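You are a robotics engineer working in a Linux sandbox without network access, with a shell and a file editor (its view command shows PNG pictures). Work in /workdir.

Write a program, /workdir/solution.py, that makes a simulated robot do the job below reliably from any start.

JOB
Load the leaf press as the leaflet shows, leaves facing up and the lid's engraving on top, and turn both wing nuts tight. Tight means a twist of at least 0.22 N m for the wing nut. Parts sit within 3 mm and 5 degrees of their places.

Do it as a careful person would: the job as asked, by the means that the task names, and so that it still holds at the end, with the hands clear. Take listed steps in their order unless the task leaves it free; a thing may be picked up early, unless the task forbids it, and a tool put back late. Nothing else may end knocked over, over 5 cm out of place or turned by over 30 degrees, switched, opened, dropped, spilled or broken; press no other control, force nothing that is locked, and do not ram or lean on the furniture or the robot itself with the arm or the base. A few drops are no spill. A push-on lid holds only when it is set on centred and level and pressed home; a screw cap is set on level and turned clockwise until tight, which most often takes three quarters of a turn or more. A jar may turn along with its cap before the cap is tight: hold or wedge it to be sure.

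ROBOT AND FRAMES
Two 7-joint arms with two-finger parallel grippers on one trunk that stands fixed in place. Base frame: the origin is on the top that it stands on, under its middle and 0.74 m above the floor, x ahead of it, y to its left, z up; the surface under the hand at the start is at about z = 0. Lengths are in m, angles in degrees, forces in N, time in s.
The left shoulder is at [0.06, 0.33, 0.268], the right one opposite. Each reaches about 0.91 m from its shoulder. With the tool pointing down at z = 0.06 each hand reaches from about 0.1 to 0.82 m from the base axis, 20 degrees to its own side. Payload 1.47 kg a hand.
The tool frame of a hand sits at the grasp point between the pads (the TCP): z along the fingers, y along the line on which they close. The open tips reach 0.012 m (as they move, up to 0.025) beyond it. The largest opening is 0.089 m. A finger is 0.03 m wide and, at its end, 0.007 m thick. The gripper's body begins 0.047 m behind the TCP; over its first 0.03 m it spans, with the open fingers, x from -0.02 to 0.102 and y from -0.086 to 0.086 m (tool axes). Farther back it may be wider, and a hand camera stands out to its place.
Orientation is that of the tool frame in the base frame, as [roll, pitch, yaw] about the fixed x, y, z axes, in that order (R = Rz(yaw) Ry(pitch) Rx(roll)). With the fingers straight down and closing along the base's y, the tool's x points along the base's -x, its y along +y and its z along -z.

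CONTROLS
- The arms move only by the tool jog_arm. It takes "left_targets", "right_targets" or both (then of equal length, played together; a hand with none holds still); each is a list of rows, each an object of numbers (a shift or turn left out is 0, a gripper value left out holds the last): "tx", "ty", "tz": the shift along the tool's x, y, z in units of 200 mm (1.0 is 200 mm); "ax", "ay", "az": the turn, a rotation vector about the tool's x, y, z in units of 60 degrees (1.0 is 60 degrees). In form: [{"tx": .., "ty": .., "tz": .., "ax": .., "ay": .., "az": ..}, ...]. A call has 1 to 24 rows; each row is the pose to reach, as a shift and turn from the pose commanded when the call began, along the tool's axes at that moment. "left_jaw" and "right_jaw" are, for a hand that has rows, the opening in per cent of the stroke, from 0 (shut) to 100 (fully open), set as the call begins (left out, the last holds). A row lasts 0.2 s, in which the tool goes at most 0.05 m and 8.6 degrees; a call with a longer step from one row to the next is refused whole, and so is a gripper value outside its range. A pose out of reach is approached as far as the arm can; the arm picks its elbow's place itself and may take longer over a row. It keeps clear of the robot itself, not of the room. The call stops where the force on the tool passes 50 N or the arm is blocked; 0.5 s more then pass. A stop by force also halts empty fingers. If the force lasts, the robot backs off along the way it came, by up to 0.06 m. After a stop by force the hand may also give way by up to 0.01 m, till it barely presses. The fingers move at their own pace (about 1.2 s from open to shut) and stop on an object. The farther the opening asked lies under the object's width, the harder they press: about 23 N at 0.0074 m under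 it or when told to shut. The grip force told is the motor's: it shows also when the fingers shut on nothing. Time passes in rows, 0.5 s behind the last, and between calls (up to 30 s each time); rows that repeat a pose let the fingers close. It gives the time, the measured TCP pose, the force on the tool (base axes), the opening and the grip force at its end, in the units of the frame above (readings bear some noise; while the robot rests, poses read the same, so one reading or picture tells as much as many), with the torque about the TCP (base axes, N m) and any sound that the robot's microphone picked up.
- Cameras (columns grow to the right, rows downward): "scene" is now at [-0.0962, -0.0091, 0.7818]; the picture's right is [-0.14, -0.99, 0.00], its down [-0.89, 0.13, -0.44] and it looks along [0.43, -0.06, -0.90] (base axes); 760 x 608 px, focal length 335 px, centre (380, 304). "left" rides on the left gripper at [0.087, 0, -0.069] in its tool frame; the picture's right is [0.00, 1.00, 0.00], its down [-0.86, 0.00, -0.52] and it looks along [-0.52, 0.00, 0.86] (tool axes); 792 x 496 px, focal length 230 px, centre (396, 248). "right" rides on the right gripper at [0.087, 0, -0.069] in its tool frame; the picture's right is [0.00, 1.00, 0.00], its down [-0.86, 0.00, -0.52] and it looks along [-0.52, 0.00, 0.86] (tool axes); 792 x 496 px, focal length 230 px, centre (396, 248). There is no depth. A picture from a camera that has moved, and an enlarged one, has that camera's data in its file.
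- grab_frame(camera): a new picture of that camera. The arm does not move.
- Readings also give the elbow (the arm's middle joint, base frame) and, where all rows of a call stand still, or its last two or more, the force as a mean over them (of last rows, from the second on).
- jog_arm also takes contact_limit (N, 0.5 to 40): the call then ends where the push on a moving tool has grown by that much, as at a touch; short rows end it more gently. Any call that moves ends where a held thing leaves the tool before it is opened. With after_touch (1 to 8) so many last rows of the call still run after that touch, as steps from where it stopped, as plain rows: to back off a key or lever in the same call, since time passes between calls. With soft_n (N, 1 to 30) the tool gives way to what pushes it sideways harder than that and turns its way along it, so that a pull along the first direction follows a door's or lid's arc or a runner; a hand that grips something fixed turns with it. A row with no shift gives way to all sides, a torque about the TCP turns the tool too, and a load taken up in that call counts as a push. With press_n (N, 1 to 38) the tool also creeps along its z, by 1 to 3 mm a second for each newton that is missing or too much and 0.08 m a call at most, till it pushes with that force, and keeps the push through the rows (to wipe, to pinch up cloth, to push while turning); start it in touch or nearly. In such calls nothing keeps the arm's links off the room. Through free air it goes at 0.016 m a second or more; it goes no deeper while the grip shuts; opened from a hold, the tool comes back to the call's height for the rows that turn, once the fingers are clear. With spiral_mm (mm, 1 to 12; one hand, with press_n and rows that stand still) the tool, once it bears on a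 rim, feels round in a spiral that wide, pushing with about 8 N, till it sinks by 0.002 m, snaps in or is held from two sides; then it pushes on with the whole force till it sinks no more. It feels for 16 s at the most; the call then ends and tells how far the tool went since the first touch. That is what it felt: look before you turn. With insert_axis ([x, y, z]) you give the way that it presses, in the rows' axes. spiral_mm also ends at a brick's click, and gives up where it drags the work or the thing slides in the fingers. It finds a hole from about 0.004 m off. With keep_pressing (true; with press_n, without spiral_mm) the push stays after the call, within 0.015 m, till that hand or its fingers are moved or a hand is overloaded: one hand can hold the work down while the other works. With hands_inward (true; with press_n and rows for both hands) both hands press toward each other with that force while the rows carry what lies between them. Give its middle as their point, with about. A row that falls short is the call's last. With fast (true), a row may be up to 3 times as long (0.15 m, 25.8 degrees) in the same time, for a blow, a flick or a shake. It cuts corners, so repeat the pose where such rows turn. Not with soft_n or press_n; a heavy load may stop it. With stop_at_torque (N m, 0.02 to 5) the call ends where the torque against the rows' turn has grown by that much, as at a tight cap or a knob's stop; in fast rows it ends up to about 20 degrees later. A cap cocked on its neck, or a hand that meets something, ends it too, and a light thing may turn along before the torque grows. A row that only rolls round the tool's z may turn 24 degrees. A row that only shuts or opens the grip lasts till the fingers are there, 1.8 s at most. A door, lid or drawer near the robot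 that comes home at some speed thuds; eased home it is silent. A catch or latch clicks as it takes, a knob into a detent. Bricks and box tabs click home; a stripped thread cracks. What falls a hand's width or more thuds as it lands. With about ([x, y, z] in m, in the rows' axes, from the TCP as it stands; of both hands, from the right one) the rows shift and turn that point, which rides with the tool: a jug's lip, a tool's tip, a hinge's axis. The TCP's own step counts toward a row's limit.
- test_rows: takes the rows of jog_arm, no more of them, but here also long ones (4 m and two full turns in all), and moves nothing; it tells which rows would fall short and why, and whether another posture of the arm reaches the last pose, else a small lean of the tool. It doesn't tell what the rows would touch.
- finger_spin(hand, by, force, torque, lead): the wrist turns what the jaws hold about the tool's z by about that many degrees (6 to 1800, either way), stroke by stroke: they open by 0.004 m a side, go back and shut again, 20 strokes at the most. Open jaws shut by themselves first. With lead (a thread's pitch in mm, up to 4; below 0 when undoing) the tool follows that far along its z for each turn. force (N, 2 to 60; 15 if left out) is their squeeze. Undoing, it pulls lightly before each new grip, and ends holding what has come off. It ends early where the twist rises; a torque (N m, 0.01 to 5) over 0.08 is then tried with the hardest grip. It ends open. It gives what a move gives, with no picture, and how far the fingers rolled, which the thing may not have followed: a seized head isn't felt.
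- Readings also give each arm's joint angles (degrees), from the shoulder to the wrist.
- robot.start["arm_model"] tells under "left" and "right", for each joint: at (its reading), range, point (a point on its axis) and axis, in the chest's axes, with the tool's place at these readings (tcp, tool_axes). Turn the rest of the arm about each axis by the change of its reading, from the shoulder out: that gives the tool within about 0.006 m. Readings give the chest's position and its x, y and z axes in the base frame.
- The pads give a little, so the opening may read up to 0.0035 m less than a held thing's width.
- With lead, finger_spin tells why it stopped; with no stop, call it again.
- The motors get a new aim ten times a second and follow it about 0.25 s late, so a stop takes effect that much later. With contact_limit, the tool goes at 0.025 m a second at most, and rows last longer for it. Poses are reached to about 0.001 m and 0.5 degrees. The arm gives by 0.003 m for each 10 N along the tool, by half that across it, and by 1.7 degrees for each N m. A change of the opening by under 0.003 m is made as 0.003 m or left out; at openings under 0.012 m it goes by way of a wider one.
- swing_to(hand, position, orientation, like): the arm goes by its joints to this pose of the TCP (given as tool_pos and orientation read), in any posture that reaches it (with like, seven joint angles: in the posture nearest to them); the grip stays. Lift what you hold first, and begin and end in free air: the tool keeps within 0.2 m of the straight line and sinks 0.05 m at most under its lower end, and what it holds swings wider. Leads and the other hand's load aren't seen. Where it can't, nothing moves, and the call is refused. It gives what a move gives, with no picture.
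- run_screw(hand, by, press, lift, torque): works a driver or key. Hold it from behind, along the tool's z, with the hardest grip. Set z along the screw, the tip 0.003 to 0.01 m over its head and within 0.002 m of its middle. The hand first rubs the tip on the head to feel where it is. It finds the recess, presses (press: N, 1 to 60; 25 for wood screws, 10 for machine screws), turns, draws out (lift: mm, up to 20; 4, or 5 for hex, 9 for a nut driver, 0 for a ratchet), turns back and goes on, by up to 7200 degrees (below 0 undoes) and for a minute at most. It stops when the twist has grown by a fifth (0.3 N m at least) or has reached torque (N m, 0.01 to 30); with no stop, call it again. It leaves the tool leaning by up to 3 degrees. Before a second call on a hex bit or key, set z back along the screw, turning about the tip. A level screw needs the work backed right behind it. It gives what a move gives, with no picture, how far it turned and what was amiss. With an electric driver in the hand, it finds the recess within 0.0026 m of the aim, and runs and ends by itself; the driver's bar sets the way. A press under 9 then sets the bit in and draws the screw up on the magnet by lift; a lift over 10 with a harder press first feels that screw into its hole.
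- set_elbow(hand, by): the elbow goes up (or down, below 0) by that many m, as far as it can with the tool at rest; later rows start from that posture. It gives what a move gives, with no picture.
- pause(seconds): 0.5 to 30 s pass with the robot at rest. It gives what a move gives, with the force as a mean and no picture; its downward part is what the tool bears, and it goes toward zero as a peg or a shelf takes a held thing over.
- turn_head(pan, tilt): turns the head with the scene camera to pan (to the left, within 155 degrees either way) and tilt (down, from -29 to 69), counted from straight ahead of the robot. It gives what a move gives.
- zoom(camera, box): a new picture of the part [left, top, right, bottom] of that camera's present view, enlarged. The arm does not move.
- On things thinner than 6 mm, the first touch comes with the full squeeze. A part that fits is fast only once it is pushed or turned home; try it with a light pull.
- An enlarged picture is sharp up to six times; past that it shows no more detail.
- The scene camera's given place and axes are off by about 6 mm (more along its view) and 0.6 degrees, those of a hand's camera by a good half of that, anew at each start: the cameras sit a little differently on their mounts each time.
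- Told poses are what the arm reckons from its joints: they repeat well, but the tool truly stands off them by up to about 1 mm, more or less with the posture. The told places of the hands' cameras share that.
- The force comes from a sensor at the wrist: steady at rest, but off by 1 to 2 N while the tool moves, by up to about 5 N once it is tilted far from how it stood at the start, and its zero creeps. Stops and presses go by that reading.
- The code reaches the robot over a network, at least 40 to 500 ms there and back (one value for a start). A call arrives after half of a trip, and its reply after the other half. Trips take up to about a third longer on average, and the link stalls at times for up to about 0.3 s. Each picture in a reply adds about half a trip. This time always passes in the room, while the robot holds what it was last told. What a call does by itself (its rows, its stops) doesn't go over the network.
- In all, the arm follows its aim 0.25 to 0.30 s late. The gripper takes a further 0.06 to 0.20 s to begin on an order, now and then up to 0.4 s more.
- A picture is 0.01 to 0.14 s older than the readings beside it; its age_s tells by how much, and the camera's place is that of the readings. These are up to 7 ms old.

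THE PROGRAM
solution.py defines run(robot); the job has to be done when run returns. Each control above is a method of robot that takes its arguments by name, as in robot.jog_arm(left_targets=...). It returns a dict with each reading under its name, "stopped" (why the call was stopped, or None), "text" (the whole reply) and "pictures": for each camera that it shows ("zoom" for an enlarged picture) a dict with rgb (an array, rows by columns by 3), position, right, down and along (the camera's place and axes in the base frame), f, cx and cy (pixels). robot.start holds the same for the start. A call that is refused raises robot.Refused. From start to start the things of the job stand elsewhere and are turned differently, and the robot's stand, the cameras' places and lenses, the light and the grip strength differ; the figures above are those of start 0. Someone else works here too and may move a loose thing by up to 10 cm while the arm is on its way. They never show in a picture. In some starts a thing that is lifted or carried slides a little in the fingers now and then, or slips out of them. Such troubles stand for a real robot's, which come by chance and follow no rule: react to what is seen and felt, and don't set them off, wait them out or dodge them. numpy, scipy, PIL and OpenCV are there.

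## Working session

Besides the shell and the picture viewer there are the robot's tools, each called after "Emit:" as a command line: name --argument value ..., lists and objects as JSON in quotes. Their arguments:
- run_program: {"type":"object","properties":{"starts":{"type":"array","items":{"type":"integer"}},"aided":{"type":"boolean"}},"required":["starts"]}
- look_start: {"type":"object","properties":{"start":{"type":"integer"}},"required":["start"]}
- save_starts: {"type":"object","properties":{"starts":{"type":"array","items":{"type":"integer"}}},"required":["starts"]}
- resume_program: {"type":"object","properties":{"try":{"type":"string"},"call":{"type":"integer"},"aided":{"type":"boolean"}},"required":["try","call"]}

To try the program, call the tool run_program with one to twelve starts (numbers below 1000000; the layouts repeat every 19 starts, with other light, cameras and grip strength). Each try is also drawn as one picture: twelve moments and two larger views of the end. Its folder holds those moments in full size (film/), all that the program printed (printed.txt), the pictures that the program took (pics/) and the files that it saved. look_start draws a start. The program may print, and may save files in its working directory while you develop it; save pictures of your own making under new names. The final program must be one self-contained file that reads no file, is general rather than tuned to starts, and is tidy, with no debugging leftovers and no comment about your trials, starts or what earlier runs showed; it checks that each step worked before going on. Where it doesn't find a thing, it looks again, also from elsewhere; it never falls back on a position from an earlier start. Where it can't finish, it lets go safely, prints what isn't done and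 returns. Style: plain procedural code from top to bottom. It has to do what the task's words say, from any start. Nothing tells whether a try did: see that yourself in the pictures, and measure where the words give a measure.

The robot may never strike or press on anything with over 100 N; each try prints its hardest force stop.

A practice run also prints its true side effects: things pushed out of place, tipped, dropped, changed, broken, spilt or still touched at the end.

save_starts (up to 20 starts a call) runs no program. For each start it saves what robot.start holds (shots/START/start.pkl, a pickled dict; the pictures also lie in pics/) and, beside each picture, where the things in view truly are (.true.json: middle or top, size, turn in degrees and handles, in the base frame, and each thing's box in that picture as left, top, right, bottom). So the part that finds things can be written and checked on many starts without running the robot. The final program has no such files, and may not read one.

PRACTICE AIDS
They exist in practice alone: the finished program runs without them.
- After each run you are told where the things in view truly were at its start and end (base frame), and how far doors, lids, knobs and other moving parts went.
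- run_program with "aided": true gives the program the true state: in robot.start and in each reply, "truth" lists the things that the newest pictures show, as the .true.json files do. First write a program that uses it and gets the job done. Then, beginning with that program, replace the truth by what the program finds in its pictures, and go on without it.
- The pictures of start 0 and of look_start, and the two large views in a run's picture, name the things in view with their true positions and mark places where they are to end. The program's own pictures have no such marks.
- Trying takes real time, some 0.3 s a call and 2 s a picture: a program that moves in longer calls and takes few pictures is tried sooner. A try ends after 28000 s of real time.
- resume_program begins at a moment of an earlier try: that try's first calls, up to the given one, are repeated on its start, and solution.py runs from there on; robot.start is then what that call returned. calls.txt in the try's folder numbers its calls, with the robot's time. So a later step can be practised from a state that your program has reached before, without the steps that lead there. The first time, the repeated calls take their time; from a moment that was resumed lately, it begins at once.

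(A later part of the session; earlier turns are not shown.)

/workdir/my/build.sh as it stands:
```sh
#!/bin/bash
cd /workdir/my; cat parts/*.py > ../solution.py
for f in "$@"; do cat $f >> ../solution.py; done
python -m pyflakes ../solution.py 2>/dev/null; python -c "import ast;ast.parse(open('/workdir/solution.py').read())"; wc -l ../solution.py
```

```bash
cd /workdir/my && cp -r parts parts_044 && ./build.sh && wc /workdir/solution.py && tail -60 /workdir/solution.py && grep -n "truth\|open(\|pickle\|dbg" /workdir/solution.py | head
```

```text
2091 ../solution.py
  2091  13224 107510 /workdir/solution.py
            tipped = None
            move_nut(nut, NO_POINTS)
    raise Trouble("the wing nut doesn't stand up")


def load_nut(end):
    """Screws a nut onto a bolt. After a mishap it may be on the bolt already."""
    examine(find("base")[0], hand_for_bolt(end))
    hand = hand_for_bolt(end)
    if not ((end in state["nuts_on"] or missing("nut")) and take_nut_on_bolt(hand, end)):
        fetch_nut(hand)
        start_nut(hand, end)
    run_down(hand, end)


def persist(step, *arguments):
    """Does a step, and after a mishap does it again."""
    state["mishaps"] = 0
    while True:
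        try:
            return step(*arguments)
        except Trouble as trouble:
            state["mishaps"] += 1
            if state["mishaps"] > 7:
                raise
            print(f"Trying again: {trouble}.")
            recover()


def begin(robot):
    state.clear()
    state.update(robot.start, robot=robot, things=[], held=None, top="base", stack=0.0, nuts_on={}, searched=set(), fallen=set(),
                 turning_line=0.32, needed=[*LAYERS, "washer", "washer", "base", "nut", "nut"], random=np.random.default_rng(0),
                 gain={}, mount={}, camera={}, lens={})
    for hand in SIDE:
        picture, pose = robot.start["pictures"][hand], tool(hand)
        state["gain"][hand], state["mount"][hand] = np.ones(3), np.zeros(6)
        state["camera"][hand] = to_local(pose, picture["position"])
        state["lens"][hand] = (pose["axes"].T @ np.column_stack([picture["right"], picture["down"], picture["along"]]),
                               picture["f"], np.array([picture["cx"], picture["cy"]]))


def run(robot):
    begin(robot)
    steps = [("set up the left camera", prepare, "left"), ("set up the right camera", prepare, "right")]
    steps += [(f"lay layer {number} ({kind})", load_layer, number) for number, kind in enumerate(LAYERS, 1)]
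    steps += [(f"lay the {side} washer", load_washer, end) for end, side in enumerate(("right", "left"))]
    steps += [(f"screw on the {side} wing nut", load_nut, end) for end, side in enumerate(("right", "left"))]
    for done, (_, step, argument) in enumerate(steps):
        try:
            persist(step, argument)
        except Trouble as trouble:
            print(f"Stopped: {trouble}. Not done: " + "; ".join(name for name, _, _ in steps[done:]) + ".")
            break
    else:
        print("The leaf press is loaded and both wing nuts are tight.")
    try:
        recover()
    except Trouble as trouble:
        print(f"Couldn't get a hand clear: {trouble}.")
```

Emit:
run_program --starts '[114,116,118,121,122,124,125,126,127,128,130,131]' --aided false

```text
start 114: the program ran to its end; ended at 1327 s after 852 calls; force stops 0; side effects: none; picture: runs/045_start114/film.png
truly, at the start (base frame, m): press base middle [0.406, -0.109, 0.041], turned 90.0 degrees; felt pad middle [0.421, 0.1, 0.024], turned -89.0 degrees; red leaf blotter middle [0.327, -0.325, 0.024], turned -89.0 degrees; yellow leaf blotter middle [0.225, 0.098, 0.024], turned -89.0 degrees; green leaf blotter middle [0.425, -0.324, 0.024], turned -89.0 degrees; felt pad middle [0.229, -0.326, 0.024], turned -89.0 degrees; press lid middle [0.323, 0.099, 0.027], turned -89.0 degrees; steel washer middle [0.23, -0.088, 0.02], turned -89.0 degrees; steel washer middle [0.231, -0.14, 0.02], turned -89.0 degrees; wing nut middle [0.345, -0.118, 0.016], turned -36.0 degrees; wing nut middle [0.128, -0.04, 0.007], turned 6.0 degrees; leaf press leaflet middle [0.618, -0.121, 0.133], turned -91.0 degrees; laundry tub middle [0.282, -0.87, 0.043], turned -90.0 degrees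; teal project board middle [0.325, -0.113, 0.011], turned -89.0 degrees; letter n block middle [0.4, 0.268, 0.021], turned -84.0 degrees; letter y block middle [0.325, 0.268, 0.021], turned -84.0 degrees
truly, at the end (base frame, m): press base middle [0.363, -0.116, 0.041], turned 66.0 degrees; felt pad middle [0.363, -0.117, 0.048], turned -114.0 degrees; red leaf blotter middle [0.363, -0.116, 0.032], turned -114.0 degrees; yellow leaf blotter middle [0.364, -0.117, 0.037], turned -114.0 degrees; green leaf blotter middle [0.364, -0.116, 0.042], turned -114.0 degrees; felt pad middle [0.363, -0.116, 0.027], turned -114.0 degrees; press lid middle [0.363, -0.117, 0.057], turned -114.0 degrees; steel washer middle [0.391, -0.053, 0.065], turned -107.0 degrees; wing nut middle [0.335, -0.18, 0.076], turned -23.0 degrees; wing nut middle [0.391, -0.052, 0.076], turned -8.0 degrees; laundry tub middle [0.282, -0.87, 0.043], turned -90.0 degrees; iron chase middle [0.335, 0.46, 0.023], turned -90.0 degrees; green leaf block middle [0.325, 0.33, 0.021], turned -84.0 degrees; locking bar middle [0.207, 0.46, 0.023], turned 0.0 degrees; thumb nut middle [0.25, 0.33, 0.017], turned 90.0 degrees; blue project board middle [0.325, 0.46, 0.005], turned -90.0 degrees
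The leaf press is loaded and both wing nuts are tight.

start 116: the program ran to its end; ended at 1712 s after 976 calls; force stops 0; side effects: none; picture: runs/045_start116/film.png
truly, at the start (base frame, m): press base middle [0.117, -0.138, 0.032], turned 80.0 degrees; felt pad middle [0.423, 0.137, 0.024], turned -90.0 degrees; red leaf blotter middle [0.325, -0.287, 0.024], turned -90.0 degrees; yellow leaf blotter middle [0.227, 0.137, 0.024], turned -90.0 degrees; green leaf blotter middle [0.423, -0.287, 0.024], turned -90.0 degrees; felt pad middle [0.227, -0.287, 0.024], turned -90.0 degrees; press lid middle [0.325, 0.137, 0.027], turned -90.0 degrees; steel washer middle [0.23, -0.049, 0.02], turned -90.0 degrees; steel washer middle [0.23, -0.101, 0.02], turned -90.0 degrees; wing nut middle [0.466, 0.015, 0.016], turned -177.0 degrees; wing nut middle [0.483, -0.061, 0.008], turned 15.0 degrees; leaf press leaflet middle [0.614, -0.075, 0.133], turned -90.0 degrees; teal project board middle [0.325, -0.075, 0.011], turned -90.0 degrees; letter n block middle [0.4, 0.268, 0.021], turned -84.0 degrees; letter y block middle [0.325, 0.268, 0.021], turned -84.0 degrees; letter o block middle [0.4, 0.33, 0.021], turned -95.0 degrees
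truly, at the end (base frame, m): press base middle [0.341, -0.074, 0.041], turned 72.0 degrees; felt pad middle [0.341, -0.075, 0.048], turned -108.0 degrees; red leaf blotter middle [0.341, -0.074, 0.032], turned -107.0 degrees; yellow leaf blotter middle [0.341, -0.075, 0.037], turned -108.0 degrees; green leaf blotter middle [0.341, -0.075, 0.042], turned -108.0 degrees; felt pad middle [0.34, -0.075, 0.027], turned -108.0 degrees; press lid middle [0.341, -0.075, 0.057], turned -107.0 degrees; steel washer middle [0.362, -0.008, 0.065], turned -106.0 degrees; wing nut middle [0.362, -0.008, 0.076], turned -7.0 degrees; laundry tub middle [0.282, -0.87, 0.043], turned -90.0 degrees; iron chase middle [0.335, 0.46, 0.023], turned -90.0 degrees; green leaf block middle [0.325, 0.33, 0.021], turned -84.0 degrees; locking bar middle [0.207, 0.46, 0.023], turned 0.0 degrees; thumb nut middle [0.25, 0.33, 0.017], turned 90.0 degrees; blue project board middle [0.325, 0.46, 0.005], turned -90.0 degrees; letter o block middle [0.4, 0.33, 0.021], turned -95.0 degrees
Trying again: the fingers missed the nut.
The leaf press is loaded and both wing nuts are tight.

start 118: the program ran to its end; ended at 1812 s after 882 calls; force stops 0; side effects: none; picture: runs/045_start118/film.png
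truly, at the start (base frame, m): press base middle [0.409, -0.11, 0.041], turned -173.0 degrees; felt pad middle [0.444, 0.122, 0.024], turned -90.0 degrees; red leaf blotter middle [0.344, -0.301, 0.024], turned -90.0 degrees; yellow leaf blotter middle [0.248, 0.123, 0.024], turned -90.0 degrees; green leaf blotter middle [0.442, -0.302, 0.024], turned -90.0 degrees; felt pad middle [0.246, -0.301, 0.024], turned -90.0 degrees; press lid middle [0.346, 0.123, 0.027], turned -90.0 degrees; steel washer middle [0.25, -0.063, 0.02], turned -90.0 degrees; steel washer middle [0.25, -0.115, 0.02], turned -90.0 degrees; wing nut middle [0.383, -0.002, 0.016], turned -31.0 degrees; wing nut middle [0.134, -0.095, 0.007], turned -85.0 degrees; teal project board middle [0.345, -0.089, 0.011], turned -90.0 degrees; leaf press leaflet middle [0.614, -0.075, 0.133], turned -90.0 degrees; letter n block middle [0.4, 0.268, 0.021], turned -84.0 degrees; letter y block middle [0.325, 0.268, 0.021], turned -84.0 degrees; letter h block middle [0.25, 0.268, 0.021], turned -95.0 degrees
truly, at the end (base frame, m): press base middle [0.372, -0.091, 0.041], turned -99.0 degrees; felt pad middle [0.371, -0.091, 0.048], turned 81.0 degrees; red leaf blotter middle [0.372, -0.091, 0.032], turned -99.0 degrees; yellow leaf blotter middle [0.372, -0.092, 0.037], turned -99.0 degrees; green leaf blotter middle [0.372, -0.091, 0.042], turned -99.0 degrees; felt pad middle [0.372, -0.091, 0.027], turned -99.0 degrees; press lid middle [0.371, -0.091, 0.057], turned -99.0 degrees; steel washer middle [0.383, -0.023, 0.065], turned -92.0 degrees; wing nut middle [0.362, -0.161, 0.076], turned -18.0 degrees; laundry tub middle [0.282, -0.87, 0.043], turned -90.0 degrees; iron chase middle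 [0.335, 0.46, 0.023], turned -90.0 degrees; green leaf block middle [0.325, 0.33, 0.021], turned -84.0 degrees; locking bar middle [0.207, 0.46, 0.023], turned 0.0 degrees; thumb nut middle [0.25, 0.33, 0.017], turned 90.0 degrees; blue project board middle [0.325, 0.46, 0.005], turned -90.0 degrees; letter o block middle [0.4, 0.33, 0.021], turned -95.0 degrees
Trying again: the left arm was stopped: stopped in row 6 (left hand): the held thing left the tool; the commanded pose is now the measured one.
The leaf press is loaded and both wing nuts are tight.

start 121: the program ran to its end; ended at 1548 s after 865 calls; force stops 0; side effects: none; picture: runs/045_start121/film.png
truly, at the start (base frame, m): press base middle [0.408, -0.125, 0.041], turned 164.0 degrees; felt pad middle [0.423, 0.137, 0.024], turned -90.0 degrees; red leaf blotter middle [0.325, -0.287, 0.024], turned -90.0 degrees; yellow leaf blotter middle [0.227, 0.137, 0.024], turned -90.0 degrees; green leaf blotter middle [0.423, -0.287, 0.024], turned -90.0 degrees; felt pad middle [0.227, -0.287, 0.024], turned -90.0 degrees; press lid middle [0.325, 0.137, 0.027], turned -90.0 degrees; steel washer middle [0.23, -0.049, 0.02], turned -90.0 degrees; steel washer middle [0.23, -0.101, 0.02], turned -90.0 degrees; wing nut middle [0.135, -0.036, 0.007], turned -167.0 degrees; wing nut middle [0.16, 0.125, 0.007], turned -78.0 degrees; leaf press leaflet middle [0.617, -0.113, 0.133], turned -89.0 degrees; letter n block middle [0.4, 0.268, 0.021], turned -84.0 degrees; teal project board middle [0.325, -0.075, 0.011], turned -90.0 degrees; letter y block middle [0.325, 0.268, 0.021], turned -84.0 degrees; letter o block middle [0.4, 0.33, 0.021], turned -95.0 degrees
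truly, at the end (base frame, m): press base middle [0.357, -0.074, 0.041], turned 75.0 degrees; felt pad middle [0.357, -0.075, 0.048], turned -105.0 degrees; red leaf blotter middle [0.358, -0.074, 0.032], turned -105.0 degrees; yellow leaf blotter middle [0.358, -0.074, 0.037], turned -105.0 degrees; green leaf blotter middle [0.358, -0.074, 0.042], turned -105.0 degrees; felt pad middle [0.358, -0.074, 0.027], turned -105.0 degrees; press lid middle [0.358, -0.075, 0.057], turned -105.0 degrees; steel washer middle [0.375, -0.007, 0.065], turned -96.0 degrees; wing nut middle [0.339, -0.142, 0.076], turned -21.0 degrees; wing nut middle [0.375, -0.006, 0.076], turned -5.0 degrees; laundry tub middle [0.282, -0.87, 0.043], turned -90.0 degrees; iron chase middle [0.335, 0.46, 0.023], turned -90.0 degrees; green leaf block middle [0.325, 0.33, 0.021], turned -84.0 degrees; locking bar middle [0.207, 0.46, 0.023], turned 0.0 degrees; thumb nut middle [0.25, 0.33, 0.017], turned 90.0 degrees; blue project board middle [0.325, 0.46, 0.005], turned -90.0 degrees
Trying again: the left arm was stopped: stopped in row 13 (left hand): the held thing left the tool; the commanded pose is now the measured one.
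The leaf press is loaded and both wing nuts are tight.

start 122: the program ran to its end; ended at 1384 s after 783 calls; force stops 0; side effects: none; picture: runs/045_start122/film.png
truly, at the start (base frame, m): press base middle [0.363, -0.124, 0.041], turned -98.0 degrees; felt pad middle [0.405, 0.087, 0.024], turned -86.0 degrees; red leaf blotter middle [0.336, -0.343, 0.024], turned -86.0 degrees; yellow leaf blotter middle [0.21, 0.074, 0.024], turned -86.0 degrees; green leaf blotter middle [0.434, -0.336, 0.024], turned -86.0 degrees; felt pad middle [0.238, -0.349, 0.024], turned -86.0 degrees; press lid middle [0.308, 0.08, 0.027], turned -86.0 degrees; steel washer middle [0.225, -0.112, 0.02], turned -86.0 degrees; steel washer middle [0.229, -0.164, 0.02], turned -86.0 degrees; wing nut middle [0.168, -0.214, 0.01], turned -30.0 degrees; wing nut middle [0.467, -0.165, 0.015], turned -115.0 degrees; leaf press leaflet middle [0.61, -0.067, 0.133], turned -91.0 degrees; teal project board middle [0.322, -0.131, 0.011], turned -86.0 degrees; letter n block middle [0.4, 0.268, 0.021], turned -84.0 degrees; letter y block middle [0.325, 0.268, 0.021], turned -84.0 degrees; letter o block middle [0.4, 0.33, 0.021], turned -95.0 degrees
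truly, at the end (base frame, m): press base middle [0.375, -0.127, 0.041], turned -108.0 degrees; felt pad middle [0.375, -0.127, 0.048], turned -108.0 degrees; red leaf blotter middle [0.375, -0.126, 0.032], turned 72.0 degrees; yellow leaf blotter middle [0.376, -0.127, 0.037], turned -108.0 degrees; green leaf blotter middle [0.376, -0.126, 0.042], turned 72.0 degrees; felt pad middle [0.375, -0.126, 0.027], turned 72.0 degrees; press lid middle [0.375, -0.127, 0.057], turned -108.0 degrees; steel washer middle [0.396, -0.061, 0.065], turned -101.0 degrees; wing nut middle [0.166, -0.213, 0.007], turned -27.0 degrees; laundry tub middle [0.282, -0.87, 0.043], turned -90.0 degrees; iron chase middle [0.335, 0.46, 0.023], turned -90.0 degrees; green leaf block middle [0.325, 0.33, 0.021], turned -84.0 degrees; locking bar middle [0.207, 0.46, 0.023], turned 0.0 degrees; thumb nut middle [0.25, 0.33, 0.017], turned 90.0 degrees; blue project board middle [0.325, 0.46, 0.005], turned -90.0 degrees; letter o block middle [0.4, 0.33, 0.021], turned -95.0 degrees
Trying again: the green doesn't lie flat.
Trying again: the left hand met something on its way down.
Trying again: the fingers don't get down round the nut.
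Trying again: the fingers don't get down round the nut.
Trying again: the fingers don't get down round the nut.
Trying again: the fingers don't get down round the nut.
Trying again: the fingers don't get down round the nut.
Trying again: the fingers don't get down round the nut.
Stopped: the fingers don't get down round the nut. Not done: screw on the left wing nut.

start 124: the program ran to its end; ended at 1886 s after 966 calls; force stops 0; side effects: none; picture: runs/045_start124/film.png
truly, at the start (base frame, m): press base middle [0.391, -0.126, 0.041], turned 156.0 degrees; felt pad middle [0.438, 0.125, 0.024], turned -92.0 degrees; red leaf blotter middle [0.323, -0.295, 0.024], turned -92.0 degrees; yellow leaf blotter middle [0.243, 0.133, 0.024], turned -92.0 degrees; green leaf blotter middle [0.421, -0.299, 0.024], turned -92.0 degrees; felt pad middle [0.225, -0.291, 0.024], turned -92.0 degrees; press lid middle [0.34, 0.129, 0.027], turned -92.0 degrees; steel washer middle [0.238, -0.053, 0.02], turned -92.0 degrees; steel washer middle [0.236, -0.105, 0.02], turned -92.0 degrees; wing nut middle [0.412, -0.004, 0.016], turned -61.0 degrees; wing nut middle [0.297, 0.002, 0.016], turned 46.0 degrees; teal project board middle [0.332, -0.083, 0.011], turned -92.0 degrees; leaf press leaflet middle [0.618, -0.12, 0.133], turned -90.0 degrees; letter n block middle [0.4, 0.268, 0.021], turned -84.0 degrees; letter y block middle [0.325, 0.268, 0.021], turned -84.0 degrees; letter h block middle [0.25, 0.268, 0.021], turned -95.0 degrees
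truly, at the end (base frame, m): press base middle [0.355, -0.081, 0.041], turned 68.0 degrees; felt pad middle [0.356, -0.081, 0.048], turned -112.0 degrees; red leaf blotter middle [0.356, -0.081, 0.032], turned -112.0 degrees; yellow leaf blotter middle [0.356, -0.081, 0.037], turned -112.0 degrees; green leaf blotter middle [0.356, -0.081, 0.042], turned -112.0 degrees; felt pad middle [0.356, -0.081, 0.027], turned -112.0 degrees; press lid middle [0.356, -0.081, 0.057], turned -112.0 degrees; steel washer middle [0.382, -0.017, 0.065], turned -106.0 degrees; wing nut middle [0.329, -0.146, 0.076], turned -25.0 degrees; wing nut middle [0.382, -0.016, 0.076], turned -6.0 degrees; laundry tub middle [0.282, -0.87, 0.043], turned -90.0 degrees; iron chase middle [0.335, 0.46, 0.023], turned -90.0 degrees; green leaf block middle [0.325, 0.33, 0.021], turned -84.0 degrees; locking bar middle [0.207, 0.46, 0.023], turned 0.0 degrees; thumb nut middle [0.25, 0.33, 0.017], turned 90.0 degrees; blue project board middle [0.325, 0.46, 0.005], turned -90.0 degrees
The leaf press is loaded and both wing nuts are tight.

start 125: the program ran to its end; ended at 1787 s after 918 calls; force stops 0; side effects: none; picture: runs/045_start125/film.png
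truly, at the start (base frame, m): press base middle [0.354, -0.076, 0.041], turned 75.0 degrees; felt pad middle [0.415, 0.123, 0.024], turned -89.0 degrees; red leaf blotter middle [0.326, -0.303, 0.024], turned -89.0 degrees; yellow leaf blotter middle [0.219, 0.118, 0.024], turned -89.0 degrees; green leaf blotter middle [0.424, -0.301, 0.024], turned -89.0 degrees; felt pad middle [0.228, -0.306, 0.024], turned -89.0 degrees; press lid middle [0.317, 0.12, 0.027], turned -89.0 degrees; steel washer middle [0.226, -0.068, 0.02], turned -89.0 degrees; steel washer middle [0.227, -0.12, 0.02], turned -89.0 degrees; wing nut middle [0.132, -0.001, 0.007], turned 121.0 degrees; wing nut middle [0.45, -0.02, 0.016], turned 95.0 degrees; leaf press leaflet middle [0.591, -0.044, 0.133], turned -90.0 degrees; teal project board middle [0.321, -0.091, 0.011], turned -89.0 degrees; letter n block middle [0.4, 0.268, 0.021], turned -84.0 degrees; letter y block middle [0.325, 0.268, 0.021], turned -84.0 degrees; letter o block middle [0.4, 0.33, 0.021], turned -95.0 degrees
truly, at the end (base frame, m): press base middle [0.349, -0.092, 0.041], turned 72.0 degrees; felt pad middle [0.349, -0.092, 0.048], turned -108.0 degrees; red leaf blotter middle [0.349, -0.093, 0.032], turned -108.0 degrees; yellow leaf blotter middle [0.35, -0.093, 0.037], turned -108.0 degrees; green leaf blotter middle [0.349, -0.092, 0.042], turned -108.0 degrees; felt pad middle [0.35, -0.092, 0.027], turned -109.0 degrees; press lid middle [0.35, -0.093, 0.057], turned -108.0 degrees; steel washer middle [0.328, -0.159, 0.065], turned -78.0 degrees; steel washer middle [0.371, -0.026, 0.065], turned -101.0 degrees; wing nut middle [0.371, -0.026, 0.076], turned -9.0 degrees; wing nut middle [0.327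, -0.159, 0.076], turned -24.0 degrees; laundry tub middle [0.282, -0.87, 0.043], turned -90.0 degrees; iron chase middle [0.335, 0.46, 0.023], turned -90.0 degrees; green leaf block middle [0.325, 0.33, 0.021], turned -84.0 degrees; locking bar middle [0.207, 0.46, 0.023], turned 0.0 degrees; thumb nut middle [0.25, 0.33, 0.017], turned 90.0 degrees
Trying again: the fingers missed the nut.
Trying again: the nut isn't where it was.
Trying again: the left arm was stopped: stopped in row 4 (left hand): the held thing left the tool; the commanded pose is now the measured one.
The leaf press is loaded and both wing nuts are tight.

start 126: the program ran to its end; ended at 1438 s after 863 calls; force stops 0; side effects: none; picture: runs/045_start126/film.png
truly, at the start (base frame, m): press base middle [0.404, -0.135, 0.041], turned -22.0 degrees; felt pad middle [0.433, 0.115, 0.024], turned -90.0 degrees; red leaf blotter middle [0.333, -0.309, 0.024], turned -90.0 degrees; yellow leaf blotter middle [0.237, 0.116, 0.024], turned -90.0 degrees; green leaf blotter middle [0.431, -0.309, 0.024], turned -90.0 degrees; felt pad middle [0.235, -0.308, 0.024], turned -90.0 degrees; press lid middle [0.335, 0.115, 0.027], turned -90.0 degrees; steel washer middle [0.239, -0.07, 0.02], turned -90.0 degrees; steel washer middle [0.239, -0.122, 0.02], turned -90.0 degrees; wing nut middle [0.148, -0.063, 0.007], turned 174.0 degrees; wing nut middle [0.139, -0.161, 0.007], turned -35.0 degrees; leaf press leaflet middle [0.613, -0.12, 0.133], turned -90.0 degrees; teal project board middle [0.334, -0.097, 0.011], turned -90.0 degrees; letter n block middle [0.4, 0.268, 0.021], turned -84.0 degrees; letter y block middle [0.325, 0.268, 0.021], turned -84.0 degrees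; letter o block middle [0.4, 0.33, 0.021], turned -95.0 degrees
truly, at the end (base frame, m): press base middle [0.356, -0.099, 0.041], turned -101.0 degrees; felt pad middle [0.357, -0.1, 0.048], turned -101.0 degrees; red leaf blotter middle [0.357, -0.099, 0.032], turned -101.0 degrees; yellow leaf blotter middle [0.357, -0.1, 0.037], turned -101.0 degrees; green leaf blotter middle [0.356, -0.1, 0.042], turned -101.0 degrees; felt pad middle [0.357, -0.099, 0.027], turned -101.0 degrees; press lid middle [0.357, -0.099, 0.057], turned -101.0 degrees; steel washer middle [0.37, -0.031, 0.065], turned -96.0 degrees; wing nut middle [0.342, -0.168, 0.076], turned -23.0 degrees; wing nut middle [0.37, -0.031, 0.076], turned -8.0 degrees; laundry tub middle [0.282, -0.87, 0.043], turned -90.0 degrees; iron chase middle [0.335, 0.46, 0.023], turned -90.0 degrees; green leaf block middle [0.325, 0.33, 0.021], turned -84.0 degrees; locking bar middle [0.207, 0.46, 0.023], turned 0.0 degrees; thumb nut middle [0.25, 0.33, 0.017], turned 90.0 degrees; blue project board middle [0.325, 0.46, 0.005], turned -90.0 degrees
Trying again: the nut isn't where it was.
The leaf press is loaded and both wing nuts are tight.

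start 127: the program ran to its end; ended at 2123 s after 1178 calls; force stops 0; side effects: none; picture: runs/045_start127/film.png
truly, at the start (base frame, m): press base middle [0.401, -0.124, 0.041], turned 45.0 degrees; felt pad middle [0.431, 0.098, 0.024], turned -90.0 degrees; red leaf blotter middle [0.335, -0.327, 0.024], turned -90.0 degrees; yellow leaf blotter middle [0.235, 0.097, 0.024], turned -90.0 degrees; green leaf blotter middle [0.433, -0.326, 0.024], turned -90.0 degrees; felt pad middle [0.237, -0.327, 0.024], turned -90.0 degrees; press lid middle [0.333, 0.097, 0.027], turned -90.0 degrees; steel washer middle [0.238, -0.089, 0.02], turned -90.0 degrees; steel washer middle [0.239, -0.141, 0.02], turned -90.0 degrees; wing nut middle [0.154, -0.022, 0.007], turned 114.0 degrees; wing nut middle [0.152, -0.272, 0.007], turned -108.0 degrees; leaf press leaflet middle [0.613, -0.044, 0.133], turned -88.0 degrees; teal project board middle [0.334, -0.115, 0.011], turned -90.0 degrees; letter n block middle [0.4, 0.268, 0.021], turned -84.0 degrees; letter y block middle [0.325, 0.268, 0.021], turned -84.0 degrees; laundry tub middle [0.282, -0.87, 0.043], turned -90.0 degrees
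truly, at the end (base frame, m): press base middle [0.361, -0.114, 0.041], turned 82.0 degrees; felt pad middle [0.362, -0.115, 0.048], turned -98.0 degrees; red leaf blotter middle [0.362, -0.114, 0.032], turned -98.0 degrees; yellow leaf blotter middle [0.362, -0.114, 0.037], turned -98.0 degrees; green leaf blotter middle [0.362, -0.115, 0.042], turned -98.0 degrees; felt pad middle [0.361, -0.115, 0.027], turned -98.0 degrees; press lid middle [0.361, -0.115, 0.057], turned -98.0 degrees; steel washer middle [0.352, -0.183, 0.065], turned -68.0 degrees; steel washer middle [0.371, -0.046, 0.065], turned -91.0 degrees; wing nut middle [0.371, -0.045, 0.076], turned -7.0 degrees; wing nut middle [0.352, -0.183, 0.076], turned -20.0 degrees; laundry tub middle [0.282, -0.87, 0.043], turned -90.0 degrees; iron chase middle [0.335, 0.46, 0.023], turned -90.0 degrees; green leaf block middle [0.325, 0.33, 0.021], turned -84.0 degrees; locking bar middle [0.207, 0.46, 0.023], turned 0.0 degrees; thumb nut middle [0.25, 0.33, 0.017], turned 90.0 degrees
Trying again: the fingers missed the nut.
Trying again: the nut isn't where it was.
The leaf press is loaded and both wing nuts are tight.

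start 128: the program ran to its end; ended at 1554 s after 879 calls; force stops 0; side effects: none; picture: runs/045_start128/film.png
truly, at the start (base frame, m): press base middle [0.339, -0.107, 0.041], turned -90.0 degrees; felt pad middle [0.425, 0.106, 0.024], turned -90.0 degrees; red leaf blotter middle [0.33, -0.319, 0.024], turned -90.0 degrees; yellow leaf blotter middle [0.229, 0.104, 0.024], turned -90.0 degrees; green leaf blotter middle [0.428, -0.318, 0.024], turned -90.0 degrees; felt pad middle [0.232, -0.32, 0.024], turned -90.0 degrees; press lid middle [0.327, 0.105, 0.027], turned -90.0 degrees; steel washer middle [0.234, -0.082, 0.02], turned -90.0 degrees; steel washer middle [0.234, -0.134, 0.02], turned -90.0 degrees; wing nut middle [0.465, -0.164, 0.016], turned 49.0 degrees; wing nut middle [0.171, -0.306, 0.008], turned -69.0 degrees; leaf press leaflet middle [0.614, -0.075, 0.133], turned -90.0 degrees; teal project board middle [0.329, -0.107, 0.011], turned -90.0 degrees; letter n block middle [0.4, 0.268, 0.021], turned -84.0 degrees; letter y block middle [0.325, 0.268, 0.021], turned -84.0 degrees; letter o block middle [0.4, 0.33, 0.021], turned -95.0 degrees
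truly, at the end (base frame, m): press base middle [0.356, -0.108, 0.041], turned -110.0 degrees; felt pad middle [0.355, -0.109, 0.048], turned -110.0 degrees; red leaf blotter middle [0.356, -0.109, 0.032], turned -110.0 degrees; yellow leaf blotter middle [0.356, -0.109, 0.037], turned -110.0 degrees; green leaf blotter middle [0.355, -0.108, 0.042], turned -110.0 degrees; felt pad middle [0.356, -0.109, 0.027], turned -110.0 degrees; press lid middle [0.355, -0.109, 0.057], turned -110.0 degrees; steel washer middle [0.38, -0.043, 0.065], turned -103.0 degrees; wing nut middle [0.332, -0.174, 0.076], turned -24.0 degrees; laundry tub middle [0.282, -0.87, 0.043], turned -90.0 degrees; iron chase middle [0.335, 0.46, 0.023], turned -90.0 degrees; green leaf block middle [0.325, 0.33, 0.021], turned -84.0 degrees; locking bar middle [0.207, 0.46, 0.023], turned 0.0 degrees; thumb nut middle [0.25, 0.33, 0.017], turned 90.0 degrees; blue project board middle [0.325, 0.46, 0.005], turned -90.0 degrees; letter o block middle [0.4, 0.33, 0.021], turned -95.0 degrees
Trying again: the fingers missed the nut.
The leaf press is loaded and both wing nuts are tight.

start 130: the program ran to its end; ended at 1984 s after 1126 calls; force stops 0; side effects: none; picture: runs/045_start130/film.png
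truly, at the start (base frame, m): press base middle [0.121, -0.133, 0.032], turned 85.0 degrees; felt pad middle [0.423, 0.137, 0.024], turned -90.0 degrees; red leaf blotter middle [0.325, -0.287, 0.024], turned -90.0 degrees; yellow leaf blotter middle [0.227, 0.137, 0.024], turned -90.0 degrees; green leaf blotter middle [0.423, -0.287, 0.024], turned -90.0 degrees; felt pad middle [0.227, -0.287, 0.024], turned -90.0 degrees; press lid middle [0.325, 0.137, 0.027], turned -90.0 degrees; steel washer middle [0.23, -0.049, 0.02], turned -90.0 degrees; steel washer middle [0.23, -0.101, 0.02], turned -90.0 degrees; wing nut middle [0.491, -0.195, 0.006], turned 70.0 degrees; wing nut middle [0.392, -0.108, 0.016], turned 24.0 degrees; leaf press leaflet middle [0.614, -0.075, 0.133], turned -90.0 degrees; teal project board middle [0.325, -0.075, 0.011], turned -90.0 degrees; letter n block middle [0.4, 0.268, 0.021], turned -84.0 degrees; letter y block middle [0.325, 0.268, 0.021], turned -84.0 degrees; letter o block middle [0.4, 0.33, 0.021], turned -95.0 degrees
truly, at the end (base frame, m): press base middle [0.324, -0.076, 0.041], turned 79.0 degrees; felt pad middle [0.324, -0.077, 0.048], turned -101.0 degrees; red leaf blotter middle [0.324, -0.076, 0.032], turned -101.0 degrees; yellow leaf blotter middle [0.324, -0.076, 0.037], turned -101.0 degrees; green leaf blotter middle [0.324, -0.076, 0.042], turned -101.0 degrees; felt pad middle [0.325, -0.076, 0.027], turned -101.0 degrees; press lid middle [0.324, -0.076, 0.057], turned -101.0 degrees; steel washer middle [0.337, -0.008, 0.065], turned -93.0 degrees; wing nut middle [0.337, -0.007, 0.076], turned 172.0 degrees; wing nut middle [0.311, -0.145, 0.076], turned -23.0 degrees; laundry tub middle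 [0.282, -0.87, 0.043], turned -90.0 degrees; iron chase middle [0.335, 0.46, 0.023], turned -90.0 degrees; green leaf block middle [0.325, 0.33, 0.021], turned -84.0 degrees; locking bar middle [0.207, 0.46, 0.023], turned 0.0 degrees; thumb nut middle [0.25, 0.33, 0.017], turned 90.0 degrees; blue project board middle [0.325, 0.46, 0.005], turned -90.0 degrees
Trying again: the left arm was stopped: stopped in row 5 (left hand): the held thing left the tool; the commanded pose is now the measured one.
Trying again: the right arm was stopped: stopped in row 5 (right hand): the held thing left the tool; the commanded pose is now the measured one.
Trying again: the left arm was stopped: stopped in row 5 (left hand): the held thing left the tool; the commanded pose is now the measured one.
The leaf press is loaded and both wing nuts are tight.

start 131: the program ran to its end; ended at 1799 s after 955 calls; force stops 0; side effects: none; picture: runs/045_start131/film.png
truly, at the start (base frame, m): press base middle [0.4, -0.261, 0.041], turned -45.0 degrees; felt pad middle [0.443, -0.07, 0.024], turned -89.0 degrees; red leaf blotter middle [0.349, -0.495, 0.024], turned -89.0 degrees; yellow leaf blotter middle [0.247, -0.072, 0.024], turned -89.0 degrees; green leaf blotter middle [0.447, -0.494, 0.024], turned -89.0 degrees; felt pad middle [0.251, -0.496, 0.024], turned -89.0 degrees; press lid middle [0.345, -0.071, 0.027], turned -89.0 degrees; steel washer middle [0.252, -0.258, 0.02], turned -89.0 degrees; steel washer middle [0.252, -0.31, 0.02], turned -89.0 degrees; wing nut middle [0.144, -0.451, 0.007], turned 143.0 degrees; wing nut middle [0.143, -0.515, 0.007], turned -30.0 degrees; letter n block middle [0.4, 0.068, 0.021], turned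 -84.0 degrees; letter o block middle [0.4, 0.13, 0.021], turned -95.0 degrees; letter y block middle [0.325, 0.068, 0.021], turned -84.0 degrees; green leaf block middle [0.325, 0.13, 0.021], turned -84.0 degrees; letter h block middle [0.25, 0.068, 0.021], turned -95.0 degrees
truly, at the end (base frame, m): press base middle [0.367, -0.286, 0.041], turned -96.0 degrees; felt pad middle [0.368, -0.286, 0.048], turned -95.0 degrees; red leaf blotter middle [0.367, -0.286, 0.032], turned 84.0 degrees; yellow leaf blotter middle [0.368, -0.286, 0.037], turned -95.0 degrees; green leaf blotter middle [0.368, -0.286, 0.042], turned 85.0 degrees; felt pad middle [0.366, -0.287, 0.027], turned 85.0 degrees; press lid middle [0.368, -0.286, 0.057], turned -95.0 degrees; steel washer middle [0.36, -0.355, 0.065], turned 150.0 degrees; steel washer middle [0.374, -0.217, 0.065], turned -68.0 degrees; wing nut middle [0.36, -0.356, 0.076], turned 33.0 degrees; wing nut middle [0.374, -0.217, 0.076], turned -16.0 degrees; letter a block middle [0.325, 0.39, 0.021], turned -90.0 degrees; thumb nut middle [0.25, 0.39, 0.017], turned 90.0 degrees; letter k block middle [0.4, 0.39, 0.021], turned -95.0 degrees; iron chase middle [0.335, 0.26, 0.023], turned -90.0 degrees; locking bar middle [0.207, 0.26, 0.023], turned 0.0 degrees
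Trying again: the wing nut doesn't stand up.
The leaf press is loaded and both wing nuts are tight.
```

```bash
cd /workdir/runs/045_start122 && ls | head -30 && ls pics | wc -l && tail -150 calls.txt | cut -c1-220
```

```text
calls.txt
film
film.png
pics
printed.txt
solution.py
294
634 1117.2 s test_rows
635 1119.3 s jog_arm
636 1120.8 s pause
637 1121.0 s zoom
638 1121.5 s test_rows
639 1123.9 s jog_arm
640 1125.5 s pause
641 1125.8 s zoom
642 1128.9 s test_rows
643 1133.6 s jog_arm
644 1138.2 s jog_arm
645 1139.7 s jog_arm
646 1140.7 s jog_arm
647 1142.4 s jog_arm
648 1143.8 s jog_arm
649 1149.2 s jog_arm
650 1150.7 s swing_to
651 1151.0 s test_rows
652 1155.2 s jog_arm
653 1156.8 s pause
654 1157.0 s zoom
655 1157.8 s zoom
656 1158.3 s test_rows
657 1160.9 s jog_arm
658 1162.5 s pause
659 1162.8 s zoom
660 1163.2 s test_rows
661 1165.2 s jog_arm
662 1166.8 s pause
663 1167.0 s zoom
664 1167.4 s test_rows
665 1167.8 s test_rows
666 1170.3 s jog_arm
667 1171.9 s pause
668 1172.1 s zoom
669 1175.4 s test_rows
670 1179.2 s jog_arm
671 1183.9 s jog_arm
672 1185.4 s jog_arm
673 1186.4 s jog_arm
674 1188.2 s jog_arm
675 1189.6 s jog_arm
676 1195.2 s jog_arm
677 1196.5 s swing_to
678 1196.9 s test_rows
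679 1201.1 s jog_arm
680 1202.7 s pause
681 1203.0 s zoom
682 1203.8 s zoom
683 1204.3 s test_rows
684 1207.0 s jog_arm
685 1208.5 s pause
686 1208.8 s zoom
687 1209.2 s test_rows
688 1211.2 s jog_arm
689 1212.7 s pause
690 1213.0 s zoom
691 1213.5 s test_rows
692 1215.9 s jog_arm
693 1217.4 s pause
694 1217.7 s zoom
695 1221.0 s test_rows
696 1225.8 s jog_arm
697 1230.3 s jog_arm
698 1232.1 s jog_arm
699 1233.1 s jog_arm
700 1234.9 s jog_arm
701 1236.3 s jog_arm
702 1241.9 s jog_arm
703 1243.3 s swing_to
704 1243.6 s test_rows
705 1247.8 s jog_arm
706 1249.4 s pause
707 1249.7 s zoom
708 1250.5 s zoom
709 1251.1 s test_rows
710 1253.7 s jog_arm
711 1255.3 s pause
712 1255.6 s zoom
713 1256.1 s test_rows
714 1258.0 s jog_arm
715 1259.6 s pause
716 1259.9 s zoom
717 1260.3 s test_rows
718 1260.6 s test_rows
719 1263.6 s jog_arm
720 1265.2 s pause
721 1265.4 s zoom
722 1268.5 s test_rows
723 1272.3 s jog_arm
724 1277.0 s jog_arm
725 1278.3 s jog_arm
726 1279.3 s jog_arm
727 1281.2 s jog_arm
728 1282.6 s jog_arm
729 1288.2 s jog_arm
730 1289.5 s swing_to
731 1290.0 s test_rows
732 1294.2 s jog_arm
733 1295.7 s pause
734 1296.1 s zoom
735 1296.9 s zoom
736 1297.4 s test_rows
737 1300.0 s jog_arm
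738 1301.5 s pause
739 1301.8 s zoom
740 1302.2 s test_rows
741 1304.3 s jog_arm
742 1305.8 s pause
743 1306.1 s zoom
744 1306.5 s test_rows
745 1308.9 s jog_arm
746 1310.5 s pause
747 1310.8 s zoom
748 1314.2 s test_rows
749 1319.0 s jog_arm
750 1323.5 s jog_arm
751 1325.4 s jog_arm
752 1326.4 s jog_arm
753 1328.2 s jog_arm
754 1329.7 s jog_arm
755 1335.3 s jog_arm
756 1336.7 s swing_to
757 1337.0 s test_rows
758 1341.2 s jog_arm
759 1342.7 s pause
760 1343.0 s zoom
761 1343.8 s zoom
762 1344.3 s test_rows
763 1346.9 s jog_arm
764 1348.5 s pause
765 1348.8 s zoom
766 1349.2 s test_rows
767 1351.3 s jog_arm
768 1353.0 s pause
769 1353.2 s zoom
770 1353.6 s test_rows
771 1353.9 s test_rows
772 1356.5 s jog_arm
773 1358.1 s pause
774 1358.5 s zoom
775 1361.6 s test_rows
776 1366.7 s jog_arm
777 1371.4 s jog_arm
778 1372.8 s jog_arm
779 1373.7 s jog_arm
780 1375.5 s jog_arm
781 1376.9 s jog_arm
782 1382.3 s jog_arm
783 1383.7 s swing_to
```

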